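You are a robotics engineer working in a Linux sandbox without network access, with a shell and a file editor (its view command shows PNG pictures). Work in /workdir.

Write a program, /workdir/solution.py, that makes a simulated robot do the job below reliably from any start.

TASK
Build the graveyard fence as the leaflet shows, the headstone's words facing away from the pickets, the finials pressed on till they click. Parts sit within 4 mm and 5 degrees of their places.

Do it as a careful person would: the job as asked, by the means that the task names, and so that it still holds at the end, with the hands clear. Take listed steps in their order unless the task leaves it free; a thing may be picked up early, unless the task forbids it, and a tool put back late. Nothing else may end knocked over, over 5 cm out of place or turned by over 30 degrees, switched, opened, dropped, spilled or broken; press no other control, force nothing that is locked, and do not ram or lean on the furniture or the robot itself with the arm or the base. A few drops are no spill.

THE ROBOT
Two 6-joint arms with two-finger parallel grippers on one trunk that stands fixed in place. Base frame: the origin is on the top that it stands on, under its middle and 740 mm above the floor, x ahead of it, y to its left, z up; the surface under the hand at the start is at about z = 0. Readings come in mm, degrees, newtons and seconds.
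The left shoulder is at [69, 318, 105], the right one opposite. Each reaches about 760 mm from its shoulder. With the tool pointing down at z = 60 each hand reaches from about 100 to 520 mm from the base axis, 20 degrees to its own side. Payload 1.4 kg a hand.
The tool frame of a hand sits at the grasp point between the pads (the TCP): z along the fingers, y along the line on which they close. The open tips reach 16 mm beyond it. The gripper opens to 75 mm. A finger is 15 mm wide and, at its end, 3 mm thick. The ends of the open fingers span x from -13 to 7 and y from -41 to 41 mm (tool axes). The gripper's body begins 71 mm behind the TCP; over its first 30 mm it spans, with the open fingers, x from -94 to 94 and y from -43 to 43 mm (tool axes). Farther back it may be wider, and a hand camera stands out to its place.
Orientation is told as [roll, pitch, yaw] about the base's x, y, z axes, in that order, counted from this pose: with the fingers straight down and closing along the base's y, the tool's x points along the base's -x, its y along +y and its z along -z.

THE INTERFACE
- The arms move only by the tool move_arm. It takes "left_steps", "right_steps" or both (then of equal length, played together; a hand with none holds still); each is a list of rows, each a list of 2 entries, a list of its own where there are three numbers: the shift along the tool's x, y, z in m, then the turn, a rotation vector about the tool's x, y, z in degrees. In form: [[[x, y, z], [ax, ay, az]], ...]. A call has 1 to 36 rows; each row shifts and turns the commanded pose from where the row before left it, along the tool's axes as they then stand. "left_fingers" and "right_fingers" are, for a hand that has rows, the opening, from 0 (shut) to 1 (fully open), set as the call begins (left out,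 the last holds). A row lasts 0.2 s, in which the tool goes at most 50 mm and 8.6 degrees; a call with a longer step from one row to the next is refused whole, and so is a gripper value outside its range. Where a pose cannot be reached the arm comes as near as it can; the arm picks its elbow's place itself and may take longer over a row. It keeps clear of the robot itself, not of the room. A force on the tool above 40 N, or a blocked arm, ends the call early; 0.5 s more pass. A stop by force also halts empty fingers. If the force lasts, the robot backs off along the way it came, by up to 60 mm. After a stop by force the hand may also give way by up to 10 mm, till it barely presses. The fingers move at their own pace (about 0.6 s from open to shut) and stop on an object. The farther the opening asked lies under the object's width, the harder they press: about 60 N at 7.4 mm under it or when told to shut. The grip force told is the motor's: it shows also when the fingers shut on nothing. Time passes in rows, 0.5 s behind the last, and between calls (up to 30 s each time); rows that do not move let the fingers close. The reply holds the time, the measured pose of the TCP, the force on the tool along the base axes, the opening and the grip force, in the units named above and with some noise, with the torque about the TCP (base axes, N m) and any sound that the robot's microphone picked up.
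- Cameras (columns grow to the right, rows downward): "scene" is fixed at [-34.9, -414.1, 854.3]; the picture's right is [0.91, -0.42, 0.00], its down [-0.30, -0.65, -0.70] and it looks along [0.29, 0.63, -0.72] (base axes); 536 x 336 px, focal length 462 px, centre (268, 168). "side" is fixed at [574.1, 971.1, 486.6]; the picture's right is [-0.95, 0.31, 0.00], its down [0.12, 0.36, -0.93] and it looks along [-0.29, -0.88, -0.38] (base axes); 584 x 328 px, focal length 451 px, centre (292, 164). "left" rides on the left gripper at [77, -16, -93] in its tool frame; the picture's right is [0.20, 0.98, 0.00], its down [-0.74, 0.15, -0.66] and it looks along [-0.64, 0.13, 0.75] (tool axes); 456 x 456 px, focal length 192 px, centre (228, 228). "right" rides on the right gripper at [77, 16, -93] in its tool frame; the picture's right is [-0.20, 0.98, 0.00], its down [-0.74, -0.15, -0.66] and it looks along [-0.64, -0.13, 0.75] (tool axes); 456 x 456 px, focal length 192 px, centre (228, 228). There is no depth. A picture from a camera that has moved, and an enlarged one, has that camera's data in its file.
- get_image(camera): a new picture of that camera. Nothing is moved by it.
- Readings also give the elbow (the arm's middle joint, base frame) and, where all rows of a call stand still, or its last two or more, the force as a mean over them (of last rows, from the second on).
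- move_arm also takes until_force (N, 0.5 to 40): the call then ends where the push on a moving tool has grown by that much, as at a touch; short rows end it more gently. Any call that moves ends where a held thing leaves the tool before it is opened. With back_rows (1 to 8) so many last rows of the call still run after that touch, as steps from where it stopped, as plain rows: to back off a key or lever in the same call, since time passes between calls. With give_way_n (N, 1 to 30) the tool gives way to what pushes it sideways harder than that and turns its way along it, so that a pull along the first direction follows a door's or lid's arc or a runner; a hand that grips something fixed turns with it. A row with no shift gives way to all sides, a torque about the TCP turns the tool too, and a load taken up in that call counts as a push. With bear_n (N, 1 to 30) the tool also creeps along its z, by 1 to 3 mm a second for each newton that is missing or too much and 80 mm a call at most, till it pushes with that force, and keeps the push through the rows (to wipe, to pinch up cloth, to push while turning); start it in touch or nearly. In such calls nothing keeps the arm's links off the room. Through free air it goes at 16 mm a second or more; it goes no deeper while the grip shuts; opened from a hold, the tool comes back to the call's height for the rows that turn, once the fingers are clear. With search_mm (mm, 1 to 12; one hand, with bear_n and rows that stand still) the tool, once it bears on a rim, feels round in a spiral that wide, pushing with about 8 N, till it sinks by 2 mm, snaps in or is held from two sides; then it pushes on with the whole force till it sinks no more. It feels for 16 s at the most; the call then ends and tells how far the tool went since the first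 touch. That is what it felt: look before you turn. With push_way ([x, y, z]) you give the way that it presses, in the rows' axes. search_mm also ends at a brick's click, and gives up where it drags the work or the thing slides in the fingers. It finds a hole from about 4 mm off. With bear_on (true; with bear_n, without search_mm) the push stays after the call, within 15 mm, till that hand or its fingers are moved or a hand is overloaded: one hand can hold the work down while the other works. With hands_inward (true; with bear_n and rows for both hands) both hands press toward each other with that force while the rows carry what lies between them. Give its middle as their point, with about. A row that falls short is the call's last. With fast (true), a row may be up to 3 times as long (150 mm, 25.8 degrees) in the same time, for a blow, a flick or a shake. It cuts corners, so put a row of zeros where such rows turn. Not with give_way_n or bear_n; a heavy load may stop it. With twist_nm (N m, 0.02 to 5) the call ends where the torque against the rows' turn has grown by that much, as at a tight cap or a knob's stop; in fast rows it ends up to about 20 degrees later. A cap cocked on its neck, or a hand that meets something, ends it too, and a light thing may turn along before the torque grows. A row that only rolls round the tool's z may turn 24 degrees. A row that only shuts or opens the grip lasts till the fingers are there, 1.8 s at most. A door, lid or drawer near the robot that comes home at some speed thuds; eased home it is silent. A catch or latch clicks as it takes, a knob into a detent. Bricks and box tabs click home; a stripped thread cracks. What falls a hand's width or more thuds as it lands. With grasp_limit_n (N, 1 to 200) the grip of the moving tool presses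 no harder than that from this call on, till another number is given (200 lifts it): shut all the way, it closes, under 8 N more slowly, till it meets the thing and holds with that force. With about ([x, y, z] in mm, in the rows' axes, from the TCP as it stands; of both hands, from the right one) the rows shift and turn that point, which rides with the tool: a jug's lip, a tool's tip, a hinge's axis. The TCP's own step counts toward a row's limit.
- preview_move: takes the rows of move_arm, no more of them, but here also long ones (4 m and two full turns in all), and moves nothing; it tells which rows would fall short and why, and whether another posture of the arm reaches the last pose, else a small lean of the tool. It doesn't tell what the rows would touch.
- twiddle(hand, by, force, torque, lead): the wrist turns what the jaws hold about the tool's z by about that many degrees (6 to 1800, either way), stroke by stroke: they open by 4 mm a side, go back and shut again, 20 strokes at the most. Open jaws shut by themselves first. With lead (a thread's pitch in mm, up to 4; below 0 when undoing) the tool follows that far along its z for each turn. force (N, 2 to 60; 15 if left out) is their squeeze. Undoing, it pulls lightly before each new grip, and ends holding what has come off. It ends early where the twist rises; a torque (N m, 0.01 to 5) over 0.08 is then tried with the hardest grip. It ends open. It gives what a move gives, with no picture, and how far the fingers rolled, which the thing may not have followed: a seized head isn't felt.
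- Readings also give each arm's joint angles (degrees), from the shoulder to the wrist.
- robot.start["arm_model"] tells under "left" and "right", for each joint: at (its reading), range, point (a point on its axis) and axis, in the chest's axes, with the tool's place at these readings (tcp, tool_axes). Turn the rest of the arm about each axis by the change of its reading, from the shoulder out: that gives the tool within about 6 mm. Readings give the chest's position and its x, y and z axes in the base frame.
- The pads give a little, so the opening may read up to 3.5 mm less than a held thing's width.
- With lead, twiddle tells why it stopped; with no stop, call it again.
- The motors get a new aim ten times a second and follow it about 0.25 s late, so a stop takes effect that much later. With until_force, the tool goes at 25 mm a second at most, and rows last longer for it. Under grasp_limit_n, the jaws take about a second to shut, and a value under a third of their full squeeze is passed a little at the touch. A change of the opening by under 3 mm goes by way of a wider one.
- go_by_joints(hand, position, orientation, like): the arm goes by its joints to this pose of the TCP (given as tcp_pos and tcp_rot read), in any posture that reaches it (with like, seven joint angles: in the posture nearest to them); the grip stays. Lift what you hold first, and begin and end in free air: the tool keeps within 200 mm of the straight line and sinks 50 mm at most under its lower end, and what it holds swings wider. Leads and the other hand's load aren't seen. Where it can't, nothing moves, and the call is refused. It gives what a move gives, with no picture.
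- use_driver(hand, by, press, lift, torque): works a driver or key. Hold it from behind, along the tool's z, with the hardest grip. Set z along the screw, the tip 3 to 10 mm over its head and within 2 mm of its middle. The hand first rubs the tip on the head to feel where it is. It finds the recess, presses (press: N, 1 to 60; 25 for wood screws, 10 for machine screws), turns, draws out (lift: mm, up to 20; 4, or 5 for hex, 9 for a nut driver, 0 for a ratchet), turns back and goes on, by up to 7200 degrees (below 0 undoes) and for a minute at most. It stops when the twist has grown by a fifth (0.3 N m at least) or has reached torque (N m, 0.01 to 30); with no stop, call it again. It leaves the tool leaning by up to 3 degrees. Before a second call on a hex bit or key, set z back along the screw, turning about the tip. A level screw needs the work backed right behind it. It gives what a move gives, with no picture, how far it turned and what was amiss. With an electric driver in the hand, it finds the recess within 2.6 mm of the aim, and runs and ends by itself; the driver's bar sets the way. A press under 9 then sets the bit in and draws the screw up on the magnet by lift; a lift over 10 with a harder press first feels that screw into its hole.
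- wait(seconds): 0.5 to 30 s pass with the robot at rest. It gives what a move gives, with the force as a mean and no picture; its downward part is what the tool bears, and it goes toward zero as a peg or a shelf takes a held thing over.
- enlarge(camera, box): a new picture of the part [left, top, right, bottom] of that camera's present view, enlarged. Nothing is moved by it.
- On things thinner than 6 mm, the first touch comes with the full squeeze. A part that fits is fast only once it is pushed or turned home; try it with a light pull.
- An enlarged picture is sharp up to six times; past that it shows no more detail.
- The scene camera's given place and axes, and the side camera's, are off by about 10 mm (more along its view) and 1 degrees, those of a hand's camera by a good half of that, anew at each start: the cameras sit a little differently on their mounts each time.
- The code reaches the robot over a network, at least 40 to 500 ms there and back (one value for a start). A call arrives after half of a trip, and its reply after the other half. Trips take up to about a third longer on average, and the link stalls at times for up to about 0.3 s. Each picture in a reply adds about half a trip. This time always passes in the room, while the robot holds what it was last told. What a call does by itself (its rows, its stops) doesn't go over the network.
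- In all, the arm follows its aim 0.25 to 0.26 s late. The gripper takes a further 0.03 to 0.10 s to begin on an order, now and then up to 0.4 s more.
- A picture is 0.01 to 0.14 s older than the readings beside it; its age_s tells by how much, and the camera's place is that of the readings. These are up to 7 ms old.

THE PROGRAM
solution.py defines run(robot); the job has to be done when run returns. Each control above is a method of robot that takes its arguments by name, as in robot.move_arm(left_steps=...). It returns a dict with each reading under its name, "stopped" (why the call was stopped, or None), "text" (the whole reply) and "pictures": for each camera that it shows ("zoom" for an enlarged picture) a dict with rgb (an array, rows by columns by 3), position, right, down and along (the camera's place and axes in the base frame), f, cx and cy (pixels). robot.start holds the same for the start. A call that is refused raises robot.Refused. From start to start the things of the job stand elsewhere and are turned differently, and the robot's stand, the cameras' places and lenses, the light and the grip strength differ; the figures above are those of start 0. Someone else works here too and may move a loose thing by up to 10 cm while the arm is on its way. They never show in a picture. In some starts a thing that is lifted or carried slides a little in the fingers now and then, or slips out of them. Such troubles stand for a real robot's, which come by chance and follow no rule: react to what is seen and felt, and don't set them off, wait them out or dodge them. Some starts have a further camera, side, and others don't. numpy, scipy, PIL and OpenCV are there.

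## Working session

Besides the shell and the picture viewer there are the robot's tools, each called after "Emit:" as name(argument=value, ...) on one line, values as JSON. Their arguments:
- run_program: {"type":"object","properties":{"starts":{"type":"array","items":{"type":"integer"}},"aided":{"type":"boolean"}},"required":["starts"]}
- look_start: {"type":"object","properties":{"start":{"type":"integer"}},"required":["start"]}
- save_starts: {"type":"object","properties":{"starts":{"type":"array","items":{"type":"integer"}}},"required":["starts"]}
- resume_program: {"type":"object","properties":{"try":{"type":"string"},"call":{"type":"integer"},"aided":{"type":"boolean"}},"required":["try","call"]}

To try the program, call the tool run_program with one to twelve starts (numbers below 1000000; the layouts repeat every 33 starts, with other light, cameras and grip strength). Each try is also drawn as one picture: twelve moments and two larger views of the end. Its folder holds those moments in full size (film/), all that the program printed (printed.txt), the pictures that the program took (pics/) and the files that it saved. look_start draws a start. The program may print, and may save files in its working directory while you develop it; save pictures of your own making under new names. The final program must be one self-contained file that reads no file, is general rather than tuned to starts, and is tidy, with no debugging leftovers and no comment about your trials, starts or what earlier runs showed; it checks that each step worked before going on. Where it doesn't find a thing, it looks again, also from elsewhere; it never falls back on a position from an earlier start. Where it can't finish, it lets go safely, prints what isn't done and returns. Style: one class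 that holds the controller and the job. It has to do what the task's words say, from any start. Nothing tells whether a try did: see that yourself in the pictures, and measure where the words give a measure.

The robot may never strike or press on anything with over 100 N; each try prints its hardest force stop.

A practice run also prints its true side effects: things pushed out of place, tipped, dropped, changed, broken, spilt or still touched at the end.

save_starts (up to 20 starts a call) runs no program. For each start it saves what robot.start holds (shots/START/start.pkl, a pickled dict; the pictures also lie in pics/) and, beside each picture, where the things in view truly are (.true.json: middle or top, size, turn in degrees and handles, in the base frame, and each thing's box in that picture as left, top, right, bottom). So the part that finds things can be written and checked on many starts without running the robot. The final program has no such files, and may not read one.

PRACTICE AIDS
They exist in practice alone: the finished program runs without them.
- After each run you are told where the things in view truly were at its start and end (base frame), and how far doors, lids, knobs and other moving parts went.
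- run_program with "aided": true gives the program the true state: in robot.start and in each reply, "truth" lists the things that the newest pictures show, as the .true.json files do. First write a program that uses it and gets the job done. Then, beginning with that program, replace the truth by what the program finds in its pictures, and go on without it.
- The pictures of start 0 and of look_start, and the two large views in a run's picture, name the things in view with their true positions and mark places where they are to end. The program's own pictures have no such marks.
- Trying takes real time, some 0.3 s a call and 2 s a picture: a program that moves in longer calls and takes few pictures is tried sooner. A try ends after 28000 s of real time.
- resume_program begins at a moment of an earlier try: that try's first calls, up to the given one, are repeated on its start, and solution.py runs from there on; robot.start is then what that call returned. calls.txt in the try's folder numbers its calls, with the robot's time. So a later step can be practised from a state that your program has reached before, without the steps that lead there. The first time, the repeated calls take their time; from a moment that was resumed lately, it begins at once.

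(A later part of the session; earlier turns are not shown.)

```bash
cd /workdir && wc -l src/*.py && cat build.sh && cat src/a_model.py
```

```text
  448 src/a_model.py
  379 src/b_state.py
  299 src/c_find.py
  226 src/d_move.py
  463 src/e_job.py
   41 src/z_debug.py
 1856 total
#!/bin/bash
cd /workdir
if [ "$1" = final ]; then cat src/[a-y]_*.py | grep -v '  #D$' > solution.py; else cat src/[a-z]_*.py $1 > solution.py; fi
cat src/[a-z]_*.py > tools/sol.py
"""Builds the graveyard fence: headstone, tall pickets, short pickets, rail, finials.

The outlines of the kit's parts are fitted to the edges in the pictures. One Kalman filter holds
the places of the parts together with the errors of the cameras and the arms, so each look also
calibrates the robot. The arms are steered by their joints: a small fading shake frees them of
their friction, and a push is asked for through their stiffness. Units: mm, degrees, newtons.
"""
from collections import Counter
from contextlib import suppress
from itertools import islice, product

import cv2
import numpy as np
from scipy.sparse.csgraph import dijkstra
from scipy.spatial import ConvexHull
from scipy.spatial.transform import Rotation


# ---------------------------------------------------------------- poses (4 x 4 matrices)

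def unit(v):
    return v / (np.linalg.norm(v, axis=-1, keepdims=True) + 1e-12)


def pose(axes, origin):
    out = np.zeros(np.shape(axes)[:-2] + (4, 4))
    out[..., :3, :3], out[..., :3, 3], out[..., 3, 3] = axes, origin, 1
    return out


def shift(x=0.0, y=0.0, z=0.0):
    return pose(np.eye(3), [x, y, z])


def turn(axis, angle):
    """A turn about x, y or z (0, 1, 2); an array of angles gives an array of poses."""
    i, j = (axis + 1) % 3, (axis + 2) % 3
    cos, sin = np.cos(np.radians(angle)), np.sin(np.radians(angle))
    out = np.zeros(np.shape(angle) + (4, 4)) + np.eye(4)
    out[..., i, i], out[..., i, j], out[..., j, i], out[..., j, j] = cos, -sin, sin, cos
    return out


def twist(step):
    """The pose of a shift and a rotation vector."""
    step = np.array(step, float)
    return pose(Rotation.from_rotvec(step[..., 3:], degrees=True).as_matrix(), step[..., :3])


def untwist(place):
    angles = Rotation.from_matrix(place[..., :3, :3]).as_rotvec(degrees=True)
    return np.concatenate([place[..., :3, 3], angles], -1)


def inv(place):
    return np.linalg.inv(place)


def carry(place, points):
    """Points of a pose's own frame, told in the outer frame."""
    points = np.asarray(points, float)
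    if points.ndim == 1:
        return place[..., :3, :3] @ points + place[..., :3, 3]
    return points @ np.swapaxes(place[..., :3, :3], -1, -2) + place[..., None, :3, 3]


def lean(heading, tilt):
    """The tool pointing down, then tilted so that its fingers point toward the heading."""
    return turn(2, heading) @ turn(1, 180 - tilt)


def bearing(v):
    return np.degrees(np.arctan2(v[1], v[0]))


def lattice(*ranges):
    return np.stack(np.meshgrid(*ranges, indexing="ij"), -1).reshape(-1, len(ranges)).astype(float)


def best_first(scored):
    return sorted(scored, key=lambda entry: -entry[0])


def span(reach, step):
    count = round(reach / step)
    return np.arange(-count, count + 1) * step


# ---------------------------------------------------------------- shapes
# A shape has samples of its edges (for seeing), convex solids (for hiding and colliding) and
# points on its skin. An edge sample is a row with these columns:

POINT, TANGENT, FACE_A, FACE_B, OUTWARD = (slice(i, i + 3) for i in range(0, 15, 3))
SHARP, TONE = 15, 16
PLAIN, DARK, WARM = 0, 1, 2  # how the inside of an outline differs from its outside


def circle(radius, z, x=0.0, y=0.0, count=40):
    angle = np.arange(count) * 2 * np.pi / count
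    return np.c_[x + radius * np.cos(angle), y + radius * np.sin(angle), np.full(count, z)]


def oblong(x0, x1, y0, y1, z):
    y0, y1 = sorted((y0, y1))
    return np.array([[x1, y0, z], [x1, y1, z], [x0, y1, z], [x0, y0, z]], float)


def box(x0, x1, y0, y1, z0, z1):
    return [oblong(x0, x1, y0, y1, z0), oblong(x0, x1, y0, y1, z1)]


def lathe(profile, count=40, x=0.0):
    return [circle(radius, z, x, count=count) for radius, z in profile]


def loft(loops, tone=PLAIN, step=3.0, skip=(), creases=True):
    """Edge samples of the surface through a stack of loops; skip names loops to leave out."""
    loops = np.array(loops)
    middles = np.broadcast_to(loops.mean(1, keepdims=True), loops.shape)
    here = np.concatenate([middles[:1], loops, middles[-1:]])
    ahead = np.roll(here, -1, 1)
    faces = unit(np.cross(ahead[1:] - here[:-1], here[1:] - ahead[:-1]))
    rings = np.delete(np.stack([here[1:-1], ahead[1:-1], faces[:-1], faces[1:]], 2), list(skip), 0)
    ribs = np.stack([here[1:-2], here[2:-1], faces[1:-1], np.roll(faces[1:-1], 1, 1)], 2)
    edges = np.concatenate([rings, ribs]).reshape(-1, 4, 3)
    counts = np.linalg.norm((edges[:, 1] - edges[:, 0]) / step, axis=1).round().astype(int).clip(1)
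    along = np.concatenate([(np.arange(n) + 0.5) / n for n in counts])[:, None]
    start, end, a, b = np.repeat(edges, counts, 0).transpose(1, 0, 2)
    return np.c_[start + along * (end - start), unit(end - start), a, b, unit(a + b),
                 creases & ((a * b).sum(1) < 0.3), np.full(len(a), tone)]


def spot(radius, z, x, y, tone, count=28):
    """Edge samples of a hole or a screw head in a level face."""
    points = circle(radius, z, x, y, count)
    outward, up = unit(points - [x, y, z]), np.tile([0, 0, 1.0], (count, 1))
    return np.c_[points, np.cross(up, outward), up, up, outward, np.tile([1, tone], (count, 1))]


def shape(solids, edges=(), grain=10.0):
    hulls, skin = [], []
    for loops in solids:
        hull = ConvexHull(np.concatenate(loops))
        hulls.append(np.unique(hull.equations.round(4), axis=0))
        spread = []
        for corners in hull.points[hull.simplices]:
            n = int(2 * np.ptp(corners, axis=0).max() / grain) + 1
            mix = np.array([(i, j, n - i - j) for i in range(n + 1) for j in range(n + 1 - i)])
            spread.append(mix @ corners / n)
        spread = np.concatenate(spread)
        spread = spread[np.argsort(-np.linalg.norm(spread - hull.points.mean(0), axis=1))]
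        kept = np.unique((spread / grain).round(), axis=0, return_index=True)[1]
        skin += [hull.points[hull.vertices], spread[kept]]
    skin = np.unique(np.concatenate(skin).round(2), axis=0)
    return {"edges": np.concatenate([np.zeros((0, 17)), *edges]), "solids": hulls, "skin": skin,
            "low": skin.min(0), "high": skin.max(0), "middle": (skin.min(0) + skin.max(0)) / 2}


def slot(x, z0, z1):
    """The four walls that take the headstone's foot: their solids and their edges."""
    walls = [box(x + a, x + a + 5, -33.4, 33.4, z0, z1) for a in (-12.4, 7.4)]
    walls += [box(x - 7.5, x + 7.5, 28.5 * s, 33.4 * s, z0, z1) for s in (-1, 1)]
    outer = box(x - 12.4, x + 12.4, -33.3, 33.3, z0, z1)
    return walls, loft(outer + box(x - 7.6, x + 7.6, -28.5, 28.5, z0, z1)[::-1], step=2)


def picket(height):
    shaft = [(5, 0), (8, 4), (8, height - 4), (5, height)]
    collar = [(8, 88), (12.4, 94), (12.4, 98)]
    edges = loft(lathe(shaft[:2] + collar + [(8, 98)] + shaft[2:]), DARK, 3, (2, 5), False)
    return shape([lathe(shaft, 10), lathe(collar, 10)], [edges])


def finger(side):
    """A finger with its slide; the pad lies in the plane y = 0."""
    cuts = [(-48, -58.3, 6.3, 3.0, 22.1), (-36, -49.6, 6.3, 2.25, 17.1),
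            (-24, -39.2, 6.3, 1.6, 12.0), (-14, -30.0, 6.3, 1.0, 7.7), (-6, -22.7, 6.3, 0.45, 6.3),
            (0, -17.2, 6.3, 0.1, 5.2), (8, -10.2, 6.3, 0.1, 3.75), (13.6, -5.0, 6.2, 0.0, 2.8)]
    loops = [oblong(x0, x1, side * y0, side * y1, z) for z, x0, x1, y0, y1 in cuts]
    tip = oblong(-3.5, 4.0, 0, side * 2.5, 15.5)
    root = box(-88, 6.3, side * 3, side * 25, -57, -48)
    x = -28 if side > 0 else -88
    slide = box(x, x + 28, -side * 23, side * 27, -71, -57)
    edges = loft(loops, DARK, 2, range(len(loops) - 1), False)
    return shape([loops[:4], loops[3:] + [tip], root, slide], [edges], 8)


def make_shapes():
    plate, ridge = box(-58, 26, -125, 125, 0, 12), box(-19, 19, -120, 120, 12, 44)
    base_walls, base_slot = slot(-40, 12, 25.5)
    base_edges = [loft(plate, step=5), loft(ridge, step=5), base_slot]
    base_edges += [spot(8.1, 44, 0, y, DARK) for y in HOLES]
    base_edges += [spot(3.5, 12, -40, y, WARM, 10) for y in (-105, 105)]
    block, sole = box(-46, 46, -46, 46, 0, 33.7), box(-20, 20, -45, 45, 0, 6)
    holder_walls, holder_slot = slot(0, 6, 19)
    rail = box(-16, 16, -120, 120, 0, 12)
    finial = [(11.5, 0), (11.5, 17), (5.7, 20.6), (10.2, 28.3), (8.1, 35.6), (1.5, 48)]
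    finial_edges = loft(lathe(finial), step=1.5, skip=(2,), creases=False)
    finial_edges[:, SHARP] = np.isclose(finial_edges[:, 2], 17)  # the top of its collar
    arc = np.linspace(0, np.pi, 15)
    rim = np.r_[[[28, 0]], np.c_[28 * np.cos(arc), 48 + 28 * np.sin(arc)], [[-28, 0]]]
    stone = [np.c_[np.full(len(rim), x), rim] for x in (-7, 7)]
    raised = [loop + [0, 0, 6] for loop in stone]
    sheet = [oblong(-96.5, -96, -210, 210, 0), oblong(38, 38.5, -210, 210, 265)]
    sheet_edges = loft(sheet, DARK, 12, creases=False)
    sheet_edges[:, OUTWARD] *= -1  # the paper is brighter than what lies round it
    camera = carry(shift(88, 0, -104) @ turn(1, -41), lattice(*[(-15, 15)] * 3))
    stalk = [oblong(-20, -19, -8, 8, -128), oblong(-20, 80, -9, 9, -112), oblong(70, 80, -9, 9, -92)]
    dome = [np.r_[circle(r, z, y=72, count=12), circle(r, z, y=-72, count=12)]
            for r, z in ((48, 0), (47, 45), (34, 66), (12, 79))]
    return {
        "base": shape([plate, ridge] + base_walls, base_edges, 30),
        "block": shape([block], [loft(block, WARM)], 30),
        "holder": shape([sole] + holder_walls, [loft(sole, WARM), holder_slot], 30),
        "filled-holder": shape([sole, raised] + holder_walls,
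                               [loft(sole, WARM), holder_slot, loft(raised, step=2)], 30),
        "leaflet": shape([sheet + [oblong(-96, 96, -200, 200, 0)]], [sheet_edges], 60),
        "base holes": shape([[circle(9, z, 0, y, 8) for z in (43, 44)] for y in HOLES]),
        "block holes": shape([[circle(9, z, x, y, 8) for z in (33, 34)] for x, y in SOCKETS]),
        "stone": shape([stone], [loft(stone, step=2)]),
        "tall": picket(165),
        "short": picket(135),
        "rail": shape([rail], [loft(rail, WARM, 4)] + [spot(8.6, 12, 0, y, PLAIN) for y in HOLES]),
        "finial": shape([lathe(finial[:3], 10), lathe(finial[2:], 10)], [finial_edges]),
        "finger+": finger(1),
        "finger-": finger(-1),
        "palm": shape([box(-86, -2, -43, 43, -84, -70), box(-94, -72, -16, 16, -112, -84),
                       lathe([(29, -198), (29, -84)], 10, -44)], grain=12),
        "camera": shape([[camera], stalk], grain=12),
        "wrist": shape([box(-30, 30, -33, 33, -30, 30), lathe([(30, 28), (30, 92)], 8, 74),
                        box(0, 74, -33, 33, 20, 60)], grain=22),
        "forearm": shape([box(30, 250, -24, 24, 36, 84), box(-42, 70, -42, 42, -42, 84)], grain=22),
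        "upper arm": shape([box(-26, 26, -30, 30, 0, 264), box(-38, 38, -48, 48, 190, 300),
                            lathe([(34, -30), (34, 75)], 10), box(-26, 26, -44, 44, -30, 60)], grain=40),
        "shoulder": shape([lathe([(52, -105), (52, 30)], 10)], grain=40),
        "guard": shape([dome, lathe([(65, 0), (64, 112), (46, 142), (15, 159)], 16)], grain=200),
        "mast": shape([lathe([(50, 0), (50, 45), (36, 100)], 10),
                       [circle(22, 60, count=8), circle(22, 560, -170, count=8)],
                       box(-195, -135, -28, 28, 530, 680), box(-175, -90, -75, 75, 650, 730)],
                      grain=80),
    }


def gap(points, kind, place, far=45.0):
    """For each set of points, how near it comes to a body (far, if it is no nearer)."""
    body, local = SHAPES[kind], carry(inv(place), points)
    near = ((local > body["low"] - far) & (local < body["high"] + far)).all(-1)
    out = np.full(near.shape, far)
    if near.any():
        local = local[near].T
        out[near] = np.min([(p[:, :3] @ local + p[:, 3:]).max(0) for p in body["solids"]], 0)
    return out.min(-1).clip(max=far)


HOLES = (-90, -30, 30, 90)
SOCKETS = lattice((-28, 28), (-28, 28))
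BLACK = ("tall", "short", "finger+", "finger-", "palm", "shoulder", "mast")
SHAPES = make_shapes()
LIMBS = ("shoulder", "upper arm", "forearm", "wrist")


# ---------------------------------------------------------------- arms

HAND = {"left": -1, "right": 1}
FOOT = {"left": shift(60, 300, 105), "right": shift(60, -300, 105)}
LOWEST = np.array([-146, -86, 24, -86, 12, -116.0])
HIGHEST = np.array([171, 116, 173, 88, 168, 116.0])
STIFFNESS = np.array([80, 80, 80, 10, 10, 10.0])  # N m per radian
FRICTION = np.array([0.35, 0.6, 0.65, 1.0, 0.9, 0.9])  # how far a moving joint trails
SHAKE = np.array([0.5, 1.1, -0.9, 1.2, 1.05, 0.75])  # a swing that just frees each joint


def chain(side, joints):
    """The frames of the six links and of the tool, from the arm's foot."""
    s, q = HAND[side], np.moveaxis(np.asarray(joints, float), -1, 0)
    frames = [turn(2, s * q[0])]
    for step in (shift(20) @ turn(1, q[1]), shift(z=264) @ turn(1, q[2] - 90),
                 shift(245, 0, 60) @ turn(1, q[3]), shift(74) @ turn(2, s * (90 - q[4])),
                 shift(35.3) @ turn(0, s * q[5]), shift(131, 0, -44) @ turn(1, 90)):
        frames.append(frames[-1] @ step)
    return np.array(frames)


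def joint_lines(side, frames):
    """Each joint's axis and a point on it."""
    s = HAND[side]
    axes = [sign * frame[..., :3, k]
            for frame, k, sign in zip(frames, (2, 1, 1, 1, 2, 0), (s, 1, 1, 1, -s, s))]
    return np.array(axes), frames[:6, ..., :3, 3]


def solve_joints(side, tool):
    """The joint angles for a pose of the tool told from the arm's foot, or None."""
    s = HAND[side]
    wrist = carry(tool, [-44, 0, -166.3])
    heading = bearing(wrist)
    local = turn(2, -heading) @ tool
    swing, pitch = np.arcsin(np.clip(local[1, 2], -1, 1)), np.arctan2(-local[2, 2], local[0, 2])
    out, up = np.hypot(*wrist[:2]) - 20 - 74 * np.cos(pitch), wrist[2] + 74 * np.sin(pitch)
    fore = np.hypot(245, 60)
    cos = (out ** 2 + up ** 2 - 264 ** 2 - fore ** 2) / (2 * 264 * fore)
    if abs(cos) > 1:
        return None
    shoulder = np.arctan2(out, up) - np.arctan2(fore * np.sqrt(1 - cos ** 2), 264 + fore * cos)
    elbow = np.arccos(cos) + np.arctan2(60, 245)
    shoulder, elbow, pitch, swing = np.degrees([shoulder, elbow, pitch, swing])
    rest = turn(2, -swing) @ turn(1, -pitch) @ local
    roll = np.degrees(np.arctan2(rest[2, 1], rest[1, 1]))
    return np.array([s * heading, shoulder, elbow, pitch + 90 - shoulder - elbow,
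                     90 - s * swing, s * roll])


def effort(change):
    """The length of a move in joint space."""
    return np.linalg.norm(change * [1, 1, 1, 0.6, 0.6, 0.4], axis=-1)


def tool_steps(side, path):
    """The shift and turn of the tool, in its own axes, from each set of angles to the next."""
    tools = chain(side, path)[6]
    return untwist(inv(tools[:-1]) @ tools[1:])


def divide(side, path, pace, swing):
    """A path of joint angles, less its start, in steps of at most pace mm and swing degrees."""
    out = []
    for start, end in zip(path, path[1:]):
        steps = tool_steps(side, np.linspace(start, end, 9)) * 8
        count = max(np.linalg.norm(steps[:, :3], axis=1).max() / pace,
                    np.linalg.norm(steps[:, 3:], axis=1).max() / swing)
        out.append(np.linspace(start, end, int(count) + 2)[1:])
    return np.concatenate(out)


def read_tool(reply, side):
    axes = Rotation.from_euler("xyz", reply[side + "_tcp_rot"], degrees=True).as_matrix()
    return pose(axes, reply[side + "_tcp_pos"]) @ lean(0, 0)


# ---------------------------------------------------------------- pictures

def camera_pose(picture):
    axes = Rotation.from_matrix(np.c_[picture["right"], picture["down"], picture["along"]])
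    return pose(axes.as_matrix(), picture["position"])


def develop(picture, camera):
    """Adds the two layers in which edges are sought: brightness and warmth of colour."""
    rgb = picture["rgb"].astype(np.float32)
    bright = rgb.mean(2) / max(70.0, float(np.percentile(rgb, 70)))
    warm = np.log((rgb[..., 0] + 25) / (rgb[..., 2] + 25))
    layers = np.dstack([cv2.GaussianBlur(bright, (0, 0), 0.7), cv2.GaussianBlur(warm, (0, 0), 1.0)])
    return dict(picture, camera=camera, layers=layers, size=np.array(rgb.shape[1::-1]), fields={})


def project(picture, points):
    centre = [picture["cx"] - 0.5, picture["cy"] - 0.5]
    return points[..., :2] * (picture["f"] / np.maximum(points[..., 2:], 1.0)) + centre


def in_frame(picture, points, border=4):
    pixels = project(picture, points)
    inside = (pixels > border) & (pixels < picture["size"] - 1 - border)
    return inside.all(-1) & (points[..., 2] > 15)


def sample(image, pixels):
    pixels = pixels.astype(np.float32)
    return cv2.remap(image, pixels[..., 0], pixels[..., 1], cv2.INTER_CUBIC,
                     borderMode=cv2.BORDER_REPLICATE)


def hidden(points, eye, kind, place, grow):
    """Which points a body, grown by a margin, hides from the eye."""
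    body, back = SHAPES[kind], inv(place)
    points, eye, grow = carry(back, points), carry(back, eye), np.zeros(len(points)) + grow
    miss = np.linalg.norm(np.cross(unit(points - eye), body["middle"] - eye), axis=1)
    near = np.flatnonzero(miss < np.linalg.norm(body["high"] - body["middle"]) + grow)
    out = np.zeros(len(points), bool)
    for planes in body["solids"] if len(near) else ():
        a = points[near] @ planes[:, :3].T + planes[:, 3] - grow[near, None]
        b = planes[:, :3] @ eye + planes[:, 3] - grow[near, None]
        cut = a / (a - b + 1e-9)
        enter = np.where(a > 0, np.where(b > 0, 2, cut), 0).max(1)
        out[near] |= enter < np.where((b > 0) & (a <= 0), cut, 1).min(1)
    return out


def facing(kind, eye):
    """The edge samples of a shape that are turned to an eye given in the shape's frame."""
    edges = SHAPES[kind]["edges"]
    sight = unit(eye - edges[:, POINT])
    a, b = (sight * edges[:, FACE_A]).sum(1), (sight * edges[:, FACE_B]).sum(1)
    crease = (edges[:, SHARP] > 0) & (a > 0.04) & (b > 0.04)
    edges = edges.copy()
    edges[crease & (a != b), TONE] = PLAIN
    return edges[((a * b < 0) | crease) & (np.abs((sight * edges[:, TANGENT]).sum(1)) < 0.97)]


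def trace(picture, view, edges):
    """Pixels and outward normals of edge samples; view is the shape's pose in the camera."""
    pixels, ahead, outside = (project(picture, carry(view, edges[:, POINT] + 0.1 * step))
                              for step in (0, edges[:, TANGENT], edges[:, OUTWARD]))
    normals = unit(ahead - pixels)[:, ::-1] * [-1, 1]
    return pixels, normals * np.where(((outside - pixels) * normals).sum(1) < 0, -1, 1)[:, None]


def nearest_edges(picture, pixels, normals, tones, reach):
    """For each sample: how far along its normal the likeliest edge lies, and its strength."""
    steps = span(reach + 1, 0.5)
    line = pixels[:, None] + steps[:, None] * normals[:, None]
    aside = (normals[:, ::-1] * [1, -1])[:, None]
    profile = np.mean([sample(picture["layers"], line + k * aside) for k in (-1.5, 0, 1.5)], 0)
    slope = profile[:, 2:] - profile[:, :-2]
    power = np.where((tones == DARK)[:, None], slope[..., 0], np.linalg.norm(slope, axis=2))
    power[(tones == WARM)[:, None] & (slope[..., 1] > -0.01)] = 0
    before, peak, after, steps = power[:, :-2], power[:, 1:-1], power[:, 2:], steps[2:-2]
    found = np.where((peak > before) & (peak >= after) & (peak > 0.022), peak, 0)
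    pick = np.arange(len(pixels)), (np.sqrt(found) / (1 + (steps / (0.7 * reach)) ** 2)).argmax(1)
    bend = np.minimum(before[pick] - 2 * peak[pick] + after[pick], -1e-9)
    return steps[pick[1]] + np.clip(0.25 * (before[pick] - after[pick]) / bend, -1, 1), found[pick]


def edge_fields(picture, blur):
    """For each tone, the direction of the edges at every pixel, faded where they are faint."""
    if blur not in picture["fields"]:
        layers = cv2.GaussianBlur(picture["layers"], (0, 0), blur)
        slope = (cv2.Sobel(layers, -1, 1, 0) + 1j * cv2.Sobel(layers, -1, 0, 1)) * (blur / 8)
        slope[..., 1] *= 1.5
        size = np.abs(slope)
        fields = np.array([(slope ** 2).sum(2) / ((size ** 2).sum(2) + 0.02 ** 2),
                           slope[..., 0] / np.hypot(size[..., 0], 0.04),
                           -slope[..., 1] / np.hypot(size[..., 1], 0.06)], np.complex64)
        fields[:, [0, -1]] = fields[:, :, [0, -1]] = 0
        picture["fields"][blur] = fields * picture.get("mask", True)
    return picture["fields"][blur]


def agreement(picture, points, normals, tones, blur):
    """How well each of many placings of an outline (points in the camera) lies on edges."""
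    (width, height), scale = picture["size"].tolist(), picture["f"] / points[..., 2].clip(1)
    u = (points[..., 0] * scale + picture["cx"]).clip(0, width - 1).astype(np.int32)
    v = (points[..., 1] * scale + picture["cy"]).clip(0, height - 1).astype(np.int32)
    way = (normals[:, 0] - 1j * normals[:, 1]) ** np.where(tones == PLAIN, 2, 1)
    met = edge_fields(picture, blur).take((tones.astype(np.int32) * height + v) * width + u)
    return (met @ way.astype(np.complex64)).real / len(tones)
```

```bash
cd /workdir && cat src/b_state.py
```

```text
# ---------------------------------------------------------------- the kit

# The ways a thing can rest on the table, each with the turn after which it looks the same again.
# The first is how it is laid out; pickets and headstone are laid out in their holders.
RESTS = {
    "base": [(shift(), 360)],
    "block": [(shift(), 90)],
    "filled-holder": [(shift(), 180)],
    "leaflet": [(shift(), 360)],
    "tall": [(shift(-82, 0, 7.8) @ turn(1, 87.1), 360)],
    "short": [(shift(-67, 0, 7.8) @ turn(1, 87.1), 360)],
    "finial": [(shift(), 0), (shift(-22, 0, 13.5) @ turn(1, 97), 360)],
    "stone": [(shift(), 180), (shift(-38, 0, 7) @ turn(1, 90), 360)],
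    "rail": [(shift(), 180)],
}
LARGE = ["base", "block", "filled-holder", "rail"]
PICKETS = ["tall 0", "tall 1", "short 0", "short 1"]
FINIALS = ["finial 0", "finial 1", "finial 2", "finial 3"]
PARTS = ["stone", *PICKETS, "rail", *FINIALS]


def grips(points, pad, headings, tilts, best, width, openings, cants=(0,), cost=0):
    """Ways to hold a part: the tool's pose on it, a cost, the width held and the opening. The
    first point and the first opening are the best ones. A hand that is short of room may come
    canted to one side; the closing pads then tip the part into line."""
    choices = product(points, headings, tilts, openings, cants)
    return [{"pose": shift(*point) @ lean(heading, tilt) @ inv(shift(*pad)),
             "cant": shift(*pad) @ turn(0, cant) @ inv(shift(*pad)),
             "width": width, "opening": opening,
             "cost": cost + abs(tilt - best) / 5 + (openings[0] - opening) / 4 + abs(cant) / 2.5
             + np.linalg.norm(np.subtract(point, points[0])) / 10}
            for point, heading, tilt, opening, cant in choices]


def pinches(heights, pad, headings, width, openings, cost, cants=(0,)):
    """Grips with the fingertips for a part that lies on its side, with the hand either way round."""
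    return [grip for best in (90, -90)
            for grip in grips([(0, 0, z) for z in heights], (0, 0, pad), headings,
                              best + span(35, 11.5), best, width, openings, cants, cost)]


PICKET_GRIPS = (grips([(0, 0, 119)], (-2, 0, 4), [0], (25, 35, 45), 40, 16, [42])
                + pinches((72, 116, 45, 20), 11, [0], 16, (42, 28), 3))
GRIPS = {
    "stone": grips([(0, 0, 54)], (-2, 0, 3), (-90, 90), (-15, 0, 15, 30, 45), 15, 14, [40])
    + pinches((40, 50, 22), 11.5, (0, 180), 56, [75], 4)
    + pinches([40], 14, (0, 180), 56, [70], 9, (0, -8, 8)),
    "tall": PICKET_GRIPS,
    "short": PICKET_GRIPS,
    "rail": grips([(0, y, 8) for y in (0, -30, 30, -60, 60, -90, 90)], (0, 0, 10.5), [90],
                  (-10, 0, 8, 14, 20, 28), 10, 32, (58, 45)),
    "finial": grips([(0, 0, 12)], (0, 0, 8), [0], (-20, -10, 0, 10, 18, 26, 34, 45), 24, 23, (46, 35))
    + grips([(0, 0, 16)], (0, 0, 7), [0], (-10, 0, 10, 20), 20, 23, [39], (-16, -8, 8, 16))
    + grips([(0, 0, 28)], (-1, 0, 7), [0], (45, 55), -5, 20.4, (46, 35))
    + pinches([10], 8, [0], 23, [46], 7) + pinches([10], 11.5, [0], 23, [35], 11),
}
SYMMETRY = {"stone": 360, "tall": 15, "short": 15, "rail": 180, "finial": 15}
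ENTRY = {"stone": 13.5, "tall": 32, "short": 32, "rail": 67, "finial": 14}  # how far each goes in
BEARERS = ("base", "block", "holder", "rail", "shoulder")
LOOKALIKE = {"tall": "short", "short": "tall"}
LIKELY, CLEAR = 0.47, 0.62  # marks from which a find is looked at closely, and believed
IN_HAND, SLIPPED = (0.6, 0.05, 0.6, 0.1, 0.5, 0.1), (4, 0.3, 4, 1, 6, 1)
RISE, HOVER, RELEASE = 55, 22, 16
EASY = {"stone": 5, "tall": 5, "short": 5, "rail": 0, "finial": 16}
TRAVEL_ROOM = 18
HEIGHT = {"left": 63, "right": 105}  # above the loose things on each arm's side
PARKING = {"left": (135, 470), "right": (-60, 500)}
MARGINS = {"leaflet": 6, "mast": 3}
SELF_MARGIN = 3
NUDGED = (1, 1, 0.2, 0.5, 0.5, 1)
ON_TABLE = (4, 4, 0.2, 0.1, 0.1, 4)  # doubt about a thing just found standing on the table
PLAY = np.array([0.15, 0.08, 0.06, 0.1, 0.15, 0.2])  # slack in the joints
WANDER = np.array([0.7, 0.7, 0.7, 0.15, 0.15, 0.15])  # error of the tool that goes with posture
SHOULDERS = [(side, "shoulder") for side in HAND]
UP = np.array([0, 0, 1.0])
POSTURE = np.array([30, 0, 100, 60, 90, 0.0])
TABLE = lattice(np.arange(-20, 641, 20), np.arange(-300, 701, 20), [15])


class FenceBuilder:
    """The controller and the job."""

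    def __init__(self, robot):
        self.robot, self.reply, self.side = robot, robot.start, "left"
        self.random = np.random.default_rng(0)
        self.state, self.index, self.doubt = {}, {}, np.zeros((0, 0))
        self.things, self.last_seen, self.seats, self.clicked = {}, {}, {}, set()
        self.held, self.grip, self.calibrated, self.words_known = None, None, set(), False
        self.misses = Counter()
        self.lens = {name: develop(p, name) for name, p in robot.start["pictures"].items()}
        self.fixed = [name for name in self.lens if name not in HAND]
        self.joints, self.command, self.trim, self.told_mount, self.width = {}, {}, {}, {}, {}
        for name in self.fixed:
            self.declare(name, camera_pose(self.lens[name]), (8, 8, 18, 0.8, 0.8, 0.8))
        for side in HAND:
            tool = read_tool(robot.start, side)
            self.joints[side] = self.command[side] = solve_joints(side, inv(FOOT[side]) @ tool)
            self.trim[side], self.width[side] = np.zeros(6), robot.start[side + "_width"]
            self.told_mount[side] = inv(tool) @ camera_pose(self.lens[side])
            self.declare((side, "mount"), self.told_mount[side], (4, 4, 9, 0.4, 0.4, 0.4))
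            self.declare((side, "foot"), FOOT[side], (15, 15, 5, 1, 1, 1))
            self.declare((side, "zero"), np.zeros(6), 1.8)
            self.declare((side, "sag"), np.array([0, 2, 2, 4, 4, 0.0]), (0, 2, 3, 5, 5, 0))
            self.declare((side, "gain"), np.zeros(6), (0.003, 0.01, 0.01, 0.005, 0.005, 0.002))
            self.declare((side, "play"), np.zeros(6), PLAY)
            self.declare((side, "wander"), np.zeros(6), WANDER)

    # ------------------------------------------------------------ the estimate

    def declare(self, name, value, doubt):
        """Starts one block of the filter anew. It is a pose or a vector of six."""
        if name not in self.index:
            self.index[name] = slice(len(self.doubt), len(self.doubt) + 6)
            self.doubt = np.pad(self.doubt, (0, 6))
        at = self.index[name]
        self.state[name] = value
        self.doubt[at] = self.doubt[:, at] = 0
        self.doubt[at, at] = np.diag((np.zeros(6) + doubt) ** 2)

    def loosen(self, name, doubt):
        """Adds doubt about a thing's pose, told along the axes of the table or of the hand."""
        axes, at = np.kron(np.eye(2), self.state[name][:3, :3]), self.index[name]
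        if name == self.held:  # it turns about the pads, not about its own foot
            axes[3:, :3] = np.radians(np.cross(np.eye(3), self.state[name][:3, 3])) @ axes[:3, :3]
        self.doubt[at, at] += axes.T @ np.diag(np.square(doubt)) @ axes

    def put(self, name, place, doubt):
        self.things[name] = name.split()[0]
        self.declare(name, place, 0)
        self.loosen(name, doubt)

    def fade(self, name, keep, doubt):
        """Lets an error that goes with the posture be partly forgotten."""
        at, keep = self.index[name], np.zeros(6) + keep
        self.state[name] = self.state[name] * keep
        self.doubt[at] *= keep[:, None]
        self.doubt[:, at] *= keep
        self.doubt[at, at] += np.diag((1 - keep ** 2) * doubt ** 2)

    def joint_error(self, side, joints):
        """True angles less read ones, and how that depends on the filter's blocks."""
        frames = chain(side, joints)
        axes, points = joint_lines(side, frames)
        lever = np.cross(axes, points - carry(frames[5], [45, 0, 0]))[..., 2] / 1000
        terms = {"zero": 1, "play": 1, "sag": np.moveaxis(lever, 0, -1), "gain": joints - POSTURE}
        return sum(self.state[side, key] * term for key, term in terms.items()), terms

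    def frames(self, side, joints=None):
        """Where the links and the tool truly are at these readings (or at the present ones)."""
        joints = self.joints[side] if joints is None else joints
        frames = self.state[side, "foot"] @ chain(side, joints + self.joint_error(side, joints)[0])
        frames[6] = frames[6] @ twist(self.state[side, "wander"])
        return frames

    def joints_for(self, tool, margin=2.5):
        """The readings at which the tool truly has this pose; None if it is out of reach."""
        side = self.side
        true = solve_joints(side, inv(self.state[side, "foot"]) @ tool
                            @ twist(-self.state[side, "wander"]))
        if true is None:
            return None
        joints = true - self.joint_error(side, true - self.state[side, "zero"])[0]
        return joints if min((joints - LOWEST).min(), (HIGHEST - joints).min()) > margin else None

    def tool(self):
        return self.frames(self.side)[6]

    def place(self, name):
        return self.tool() @ self.state[name] if name == self.held else self.state[name]

    def middle(self, name):
        return carry(self.place(name), SHAPES[name.split()[0]]["middle"])

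    def skin(self, name):
        return carry(self.place(name), SHAPES[self.things[name]]["skin"])

    def eye(self, camera):
        if camera in HAND:
            return self.frames(camera)[6] @ self.state[camera, "mount"]
        return self.state[camera]

    def arm_bodies(self, side, joints=None, width=None):
        frames = self.frames(side, joints)
        half = (self.width[side] if width is None else width) / 2
        places = dict(zip(LIMBS, frames), palm=frames[6], camera=frames[6] @ turn(2, 12 * HAND[side]))
        places.update({"finger+": frames[6] @ shift(y=half), "finger-": frames[6] @ shift(y=-half)})
        return {(side, kind): (kind, place) for kind, place in places.items()}

    def bodies(self):
        """All that is known to be in the room: name -> (shape, pose)."""
        out = {name: (kind, self.place(name)) for name, kind in self.things.items()}
        out["mast"] = "mast", shift(*(self.state["left", "foot"] - FOOT["left"])[:2, 3])
        return {**out, **self.arm_bodies("left"), **self.arm_bodies("right")}

    def sway(self, name):
        """How a camera or a body moves in the room (shift at the origin, turn) with the state."""
        out = np.zeros((6, len(self.doubt)))

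        def rides_on(block, place):
            axes, spin = place[:3, :3], np.radians(place[:3, :3])
            out[:, self.index[block]] = np.block([[axes, np.cross(place[:3, 3], spin.T).T],
                                                  [0 * axes, spin]])

        side = self.side if name == self.held else name[0] if isinstance(name, tuple) else name
        if side in HAND:
            frames = self.frames(side)
            axes, points = joint_lines(side, frames)
            screws = np.radians(np.c_[np.cross(points, axes), axes].T)
            for key, term in self.joint_error(side, self.joints[side])[1].items():
                out[:, self.index[side, key]] = screws * term
            rides_on((side, "foot"), self.state[side, "foot"])
            rides_on((side, "wander"), frames[6])
        if name in HAND:
            rides_on((name, "mount"), self.eye(name))
        elif name in self.state:
            rides_on(name, self.place(name))
        return out

    # ------------------------------------------------------------ seeing

    def snap(self, camera, around=None, border=8):
        """A new picture, enlarged round the given points if there are any."""
        lens, frame = self.lens[camera], None
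        if around is not None:
            pixels = project(lens, carry(inv(self.eye(camera)), around))
            low = np.clip(pixels.min(0) - border, 0, lens["size"])
            high = np.clip(pixels.max(0) + border, 0, lens["size"])
            half = lens["size"] / 2 * max(((high - low) / lens["size"]).max(), 1 / 5.5)
            centre = np.clip((low + high) / 2, half, lens["size"] - half)
            if half[0] < 0.42 * lens["size"][0]:
                frame = [round(v) for v in np.r_[centre - half, centre + half]]
        if frame:
            picture = self.robot.enlarge(camera=camera, box=frame)["pictures"]["zoom"]
        else:
            picture = self.robot.get_image(camera=camera)["pictures"][camera]
        if camera in HAND:
            tool = camera_pose(picture) @ inv(self.told_mount[camera])
            self.joints[camera] = solve_joints(camera, inv(FOOT[camera]) @ tool)
        return dict(develop(picture, camera), eye=self.eye(camera))

    def in_sight(self, picture, points, bodies, owners=None, eye=None):
        """Which points show in a picture. A body hides its own points without a margin."""
        camera = picture["camera"]
        eye = self.eye(camera) if eye is None else eye
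        seen = in_frame(picture, carry(inv(eye), points))
        for number, (name, (kind, place)) in enumerate(bodies.items()):
            if name != (camera, "camera") and seen.any():
                grow = 0.8 if name in self.things or name[0] == camera else 3.0
                if owners is not None:
                    grow = np.where(owners[seen] == number, -0.3, grow)
                seen[seen] = ~hidden(points[seen], eye[:3, 3], kind, place, grow)
        return seen

    def outlines(self, picture, names):
        """The edge samples of these bodies that should show in a picture, a few pixels apart."""
        bodies, eye, edges = self.bodies(), self.eye(picture["camera"]), {}
        for name in names:
            kind, place = bodies[name]
            rows = facing(kind, carry(inv(place), eye[:3, 3]))
            cells = project(picture, carry(inv(eye) @ place, rows[:, POINT])) // 2.5
            edges[name] = rows[np.unique(cells @ [1, 4099], return_index=True)[1]]
        numbers = [list(bodies).index(name) for name in names]
        owners = np.repeat(numbers, [len(edges[name]) for name in names])
        points = np.concatenate([carry(bodies[n][1], edges[n][:, POINT]) for n in names])
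        seen = self.in_sight(picture, points, bodies, owners)
        black = np.array([kind in BLACK for kind, _ in bodies.values()])[owners]
        beyond = points + 600 * unit(points - eye[:3, 3])
        for number, (kind, place) in enumerate(bodies.values()):
            backdrop = kind if kind in BLACK else kind + " holes"
            asked = seen & black & (owners != number)
            if backdrop in SHAPES and asked.any():  # black on black shows no edge
                seen[asked] = ~hidden(beyond[asked], eye[:3, 3], backdrop, place, 2.0)
        edges = {name: edges[name][seen[owners == k]] for name, k in zip(names, numbers)}
        return {name: rows for name, rows in edges.items() if len(rows) >= 10}

    def fit(self, pictures, names, seed=None):
        """Corrects the state by the outlines of these bodies. Tells for each what share of its
        samples lies on an edge, and how many there are. seed maps a body to a first guess of
        where the pictures show it."""
        prior, size = dict(self.state), len(self.doubt)
        step, first_eyes = np.zeros(size), [self.eye(picture["camera"]) for picture in pictures]
        for round_, limit in enumerate(((0, 0) if seed else ()) + (9, 6, 4, 3, 2.5)):
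            if round_ in (0, 2, 4):
                shown = [self.outlines(picture, names) for picture in pictures]
                sways = {n: self.sway(n) for n in set(names) | {p["camera"] for p in pictures}}
            bodies, tally = self.bodies(), {}
            weight, pull = np.zeros((size, size)), np.zeros(size)
            for picture, edges, first_eye in zip(pictures, shown, first_eyes):
                eye = self.eye(picture["camera"])
                for name, rows in edges.items():
                    if not limit and name not in seed:
                        continue
                    view = inv(eye) @ bodies[name][1]
                    pixels, normals = trace(picture, view, rows)
                    local = carry(view, rows[:, POINT])
                    scale = picture["f"] / local[:, 2:]
                    slope = np.c_[normals, -(normals * local[:, :2]).sum(1) / local[:, 2]]
                    slope = scale * slope @ eye[:3, :3].T
                    slope = np.c_[slope, np.cross(carry(eye, local), slope)]
                    link = sways[name] - sways[picture["camera"]]
                    grain = max(1.0, 0.4 * float(np.median(scale)))
                    if limit:
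                        unsure = (slope @ (link @ self.doubt @ link.T) * slope).sum(1).mean()
                        reach = np.clip(3 * np.sqrt(abs(unsure)), 2.5 * grain, limit * grain)
                        off, power = nearest_edges(picture, pixels, normals, rows[:, TONE], reach)
                        trust = np.minimum(power / 0.08, 1) / (1 + (3 * off / reach) ** 2)
                        hits = (power > 0) & (np.abs(off) < grain)
                        tally[name] = tally.get(name, 0) + np.array([hits.sum(), len(rows)])
                    else:
                        guess = trace(picture, inv(first_eye) @ seed[name], rows)[0]
                        off, trust = ((guess - pixels) * normals).sum(1), np.ones(len(rows))
                    trust = trust / (0.8 * grain) ** 2 / max(1, len(rows) / 150)
                    weight += link.T @ (slope.T * trust @ slope) @ link
                    pull += link.T @ (slope.T @ (trust * off))
            doubt = np.linalg.solve(np.eye(size) + self.doubt @ weight, self.doubt)
            step = doubt @ (pull + weight @ step)
            for name, at in self.index.items():
                value = prior[name]
                self.state[name] = value + step[at] if value.ndim == 1 else value @ twist(step[at])
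        self.doubt = (doubt + doubt.T) / 2
        return {name: (hits / count, count) for name, (hits, count) in tally.items()}

    def landmarks(self):
        return [name for name, kind in self.things.items() if kind != "leaflet"]

    def absorb(self, pictures, names=None, seed=None):
        """Fits these things (or all), leaving out those that are not where they were thought."""
        names = self.landmarks() if names is None else names
        state, doubt = dict(self.state), self.doubt.copy()
        marks = self.fit(pictures, names, seed)
        good = [name for name in marks if marks[name][0] > 0.55]
        if len(good) < len(marks):
            self.state, self.doubt = state, doubt
            if good:
                marks.update(self.fit(pictures, good, seed))
        for picture in pictures:
            picture["eye"] = self.eye(picture["camera"])
        self.show(pictures, marks)  #D
        return marks

    def align(self, pictures, names, pivot, steps, blur=2.0):
        """A seed for fit: of the given steps about a pivot, the one that lays these bodies
        together best on the pictures' edges."""
        moves, bodies = pivot @ twist(steps) @ inv(pivot), self.bodies()
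        scores = -0.03 * np.linalg.norm(steps / (np.abs(steps).max(0) + 1e-9), axis=1)
        for picture in pictures:
            back = inv(self.eye(picture["camera"]))
            rows = [np.c_[carry(bodies[name][1], edges[:, POINT]),
                          trace(picture, back @ bodies[name][1], edges)[1], edges[:, TONE]]
                    for name, edges in self.outlines(picture, names).items()]
            if rows:
                rows = self.random.permutation(np.concatenate(rows))[:200]
                scores += min(1, len(rows) / 60) * np.concatenate([
                    agreement(picture, carry(batch, rows[:, :3]), rows[:, 3:5], rows[:, 5], blur)
                    for batch in np.array_split(back @ moves, len(moves) // 2000 + 1)])
        return {name: moves[scores.argmax()] @ bodies[name][1] for name in names}

    def calibrate_mount(self, picture):
        """Finds how a hand's camera sits, from the outline of the open fingers."""
        side = picture["camera"]
        fingers = [(side, "finger+"), (side, "finger-")]
        steps = lattice(span(11, 1), span(11, 1), span(26, 2), [0], [0], [0])
        self.absorb([picture], fingers, self.align([picture], fingers, self.eye(side), steps))

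    def orient(self, picture, doubtful=()):
        """Takes in a picture whose camera may be far from where it is thought to be."""
        camera = picture["camera"]
        names = [name for name in self.landmarks() if name != self.held and name not in doubtful]
        if not names:
            return {}
        link = (self.sway(camera) - self.sway(names[0]))[3:]
        unsure = np.degrees(np.sqrt(np.trace(link @ self.doubt @ link.T)))
        seed = None
        if unsure > 0.9:
            pan, roll = span(min(2.5 * unsure, 11), 0.8), span(min(1.5 * unsure, 7.5), 2.5)
            steps = lattice([0], [0], span(min(4 * unsure, 24), 12), pan, pan, roll)
            seed = self.align([picture], names, self.eye(camera), steps)
        return self.absorb([picture], names, seed)
```

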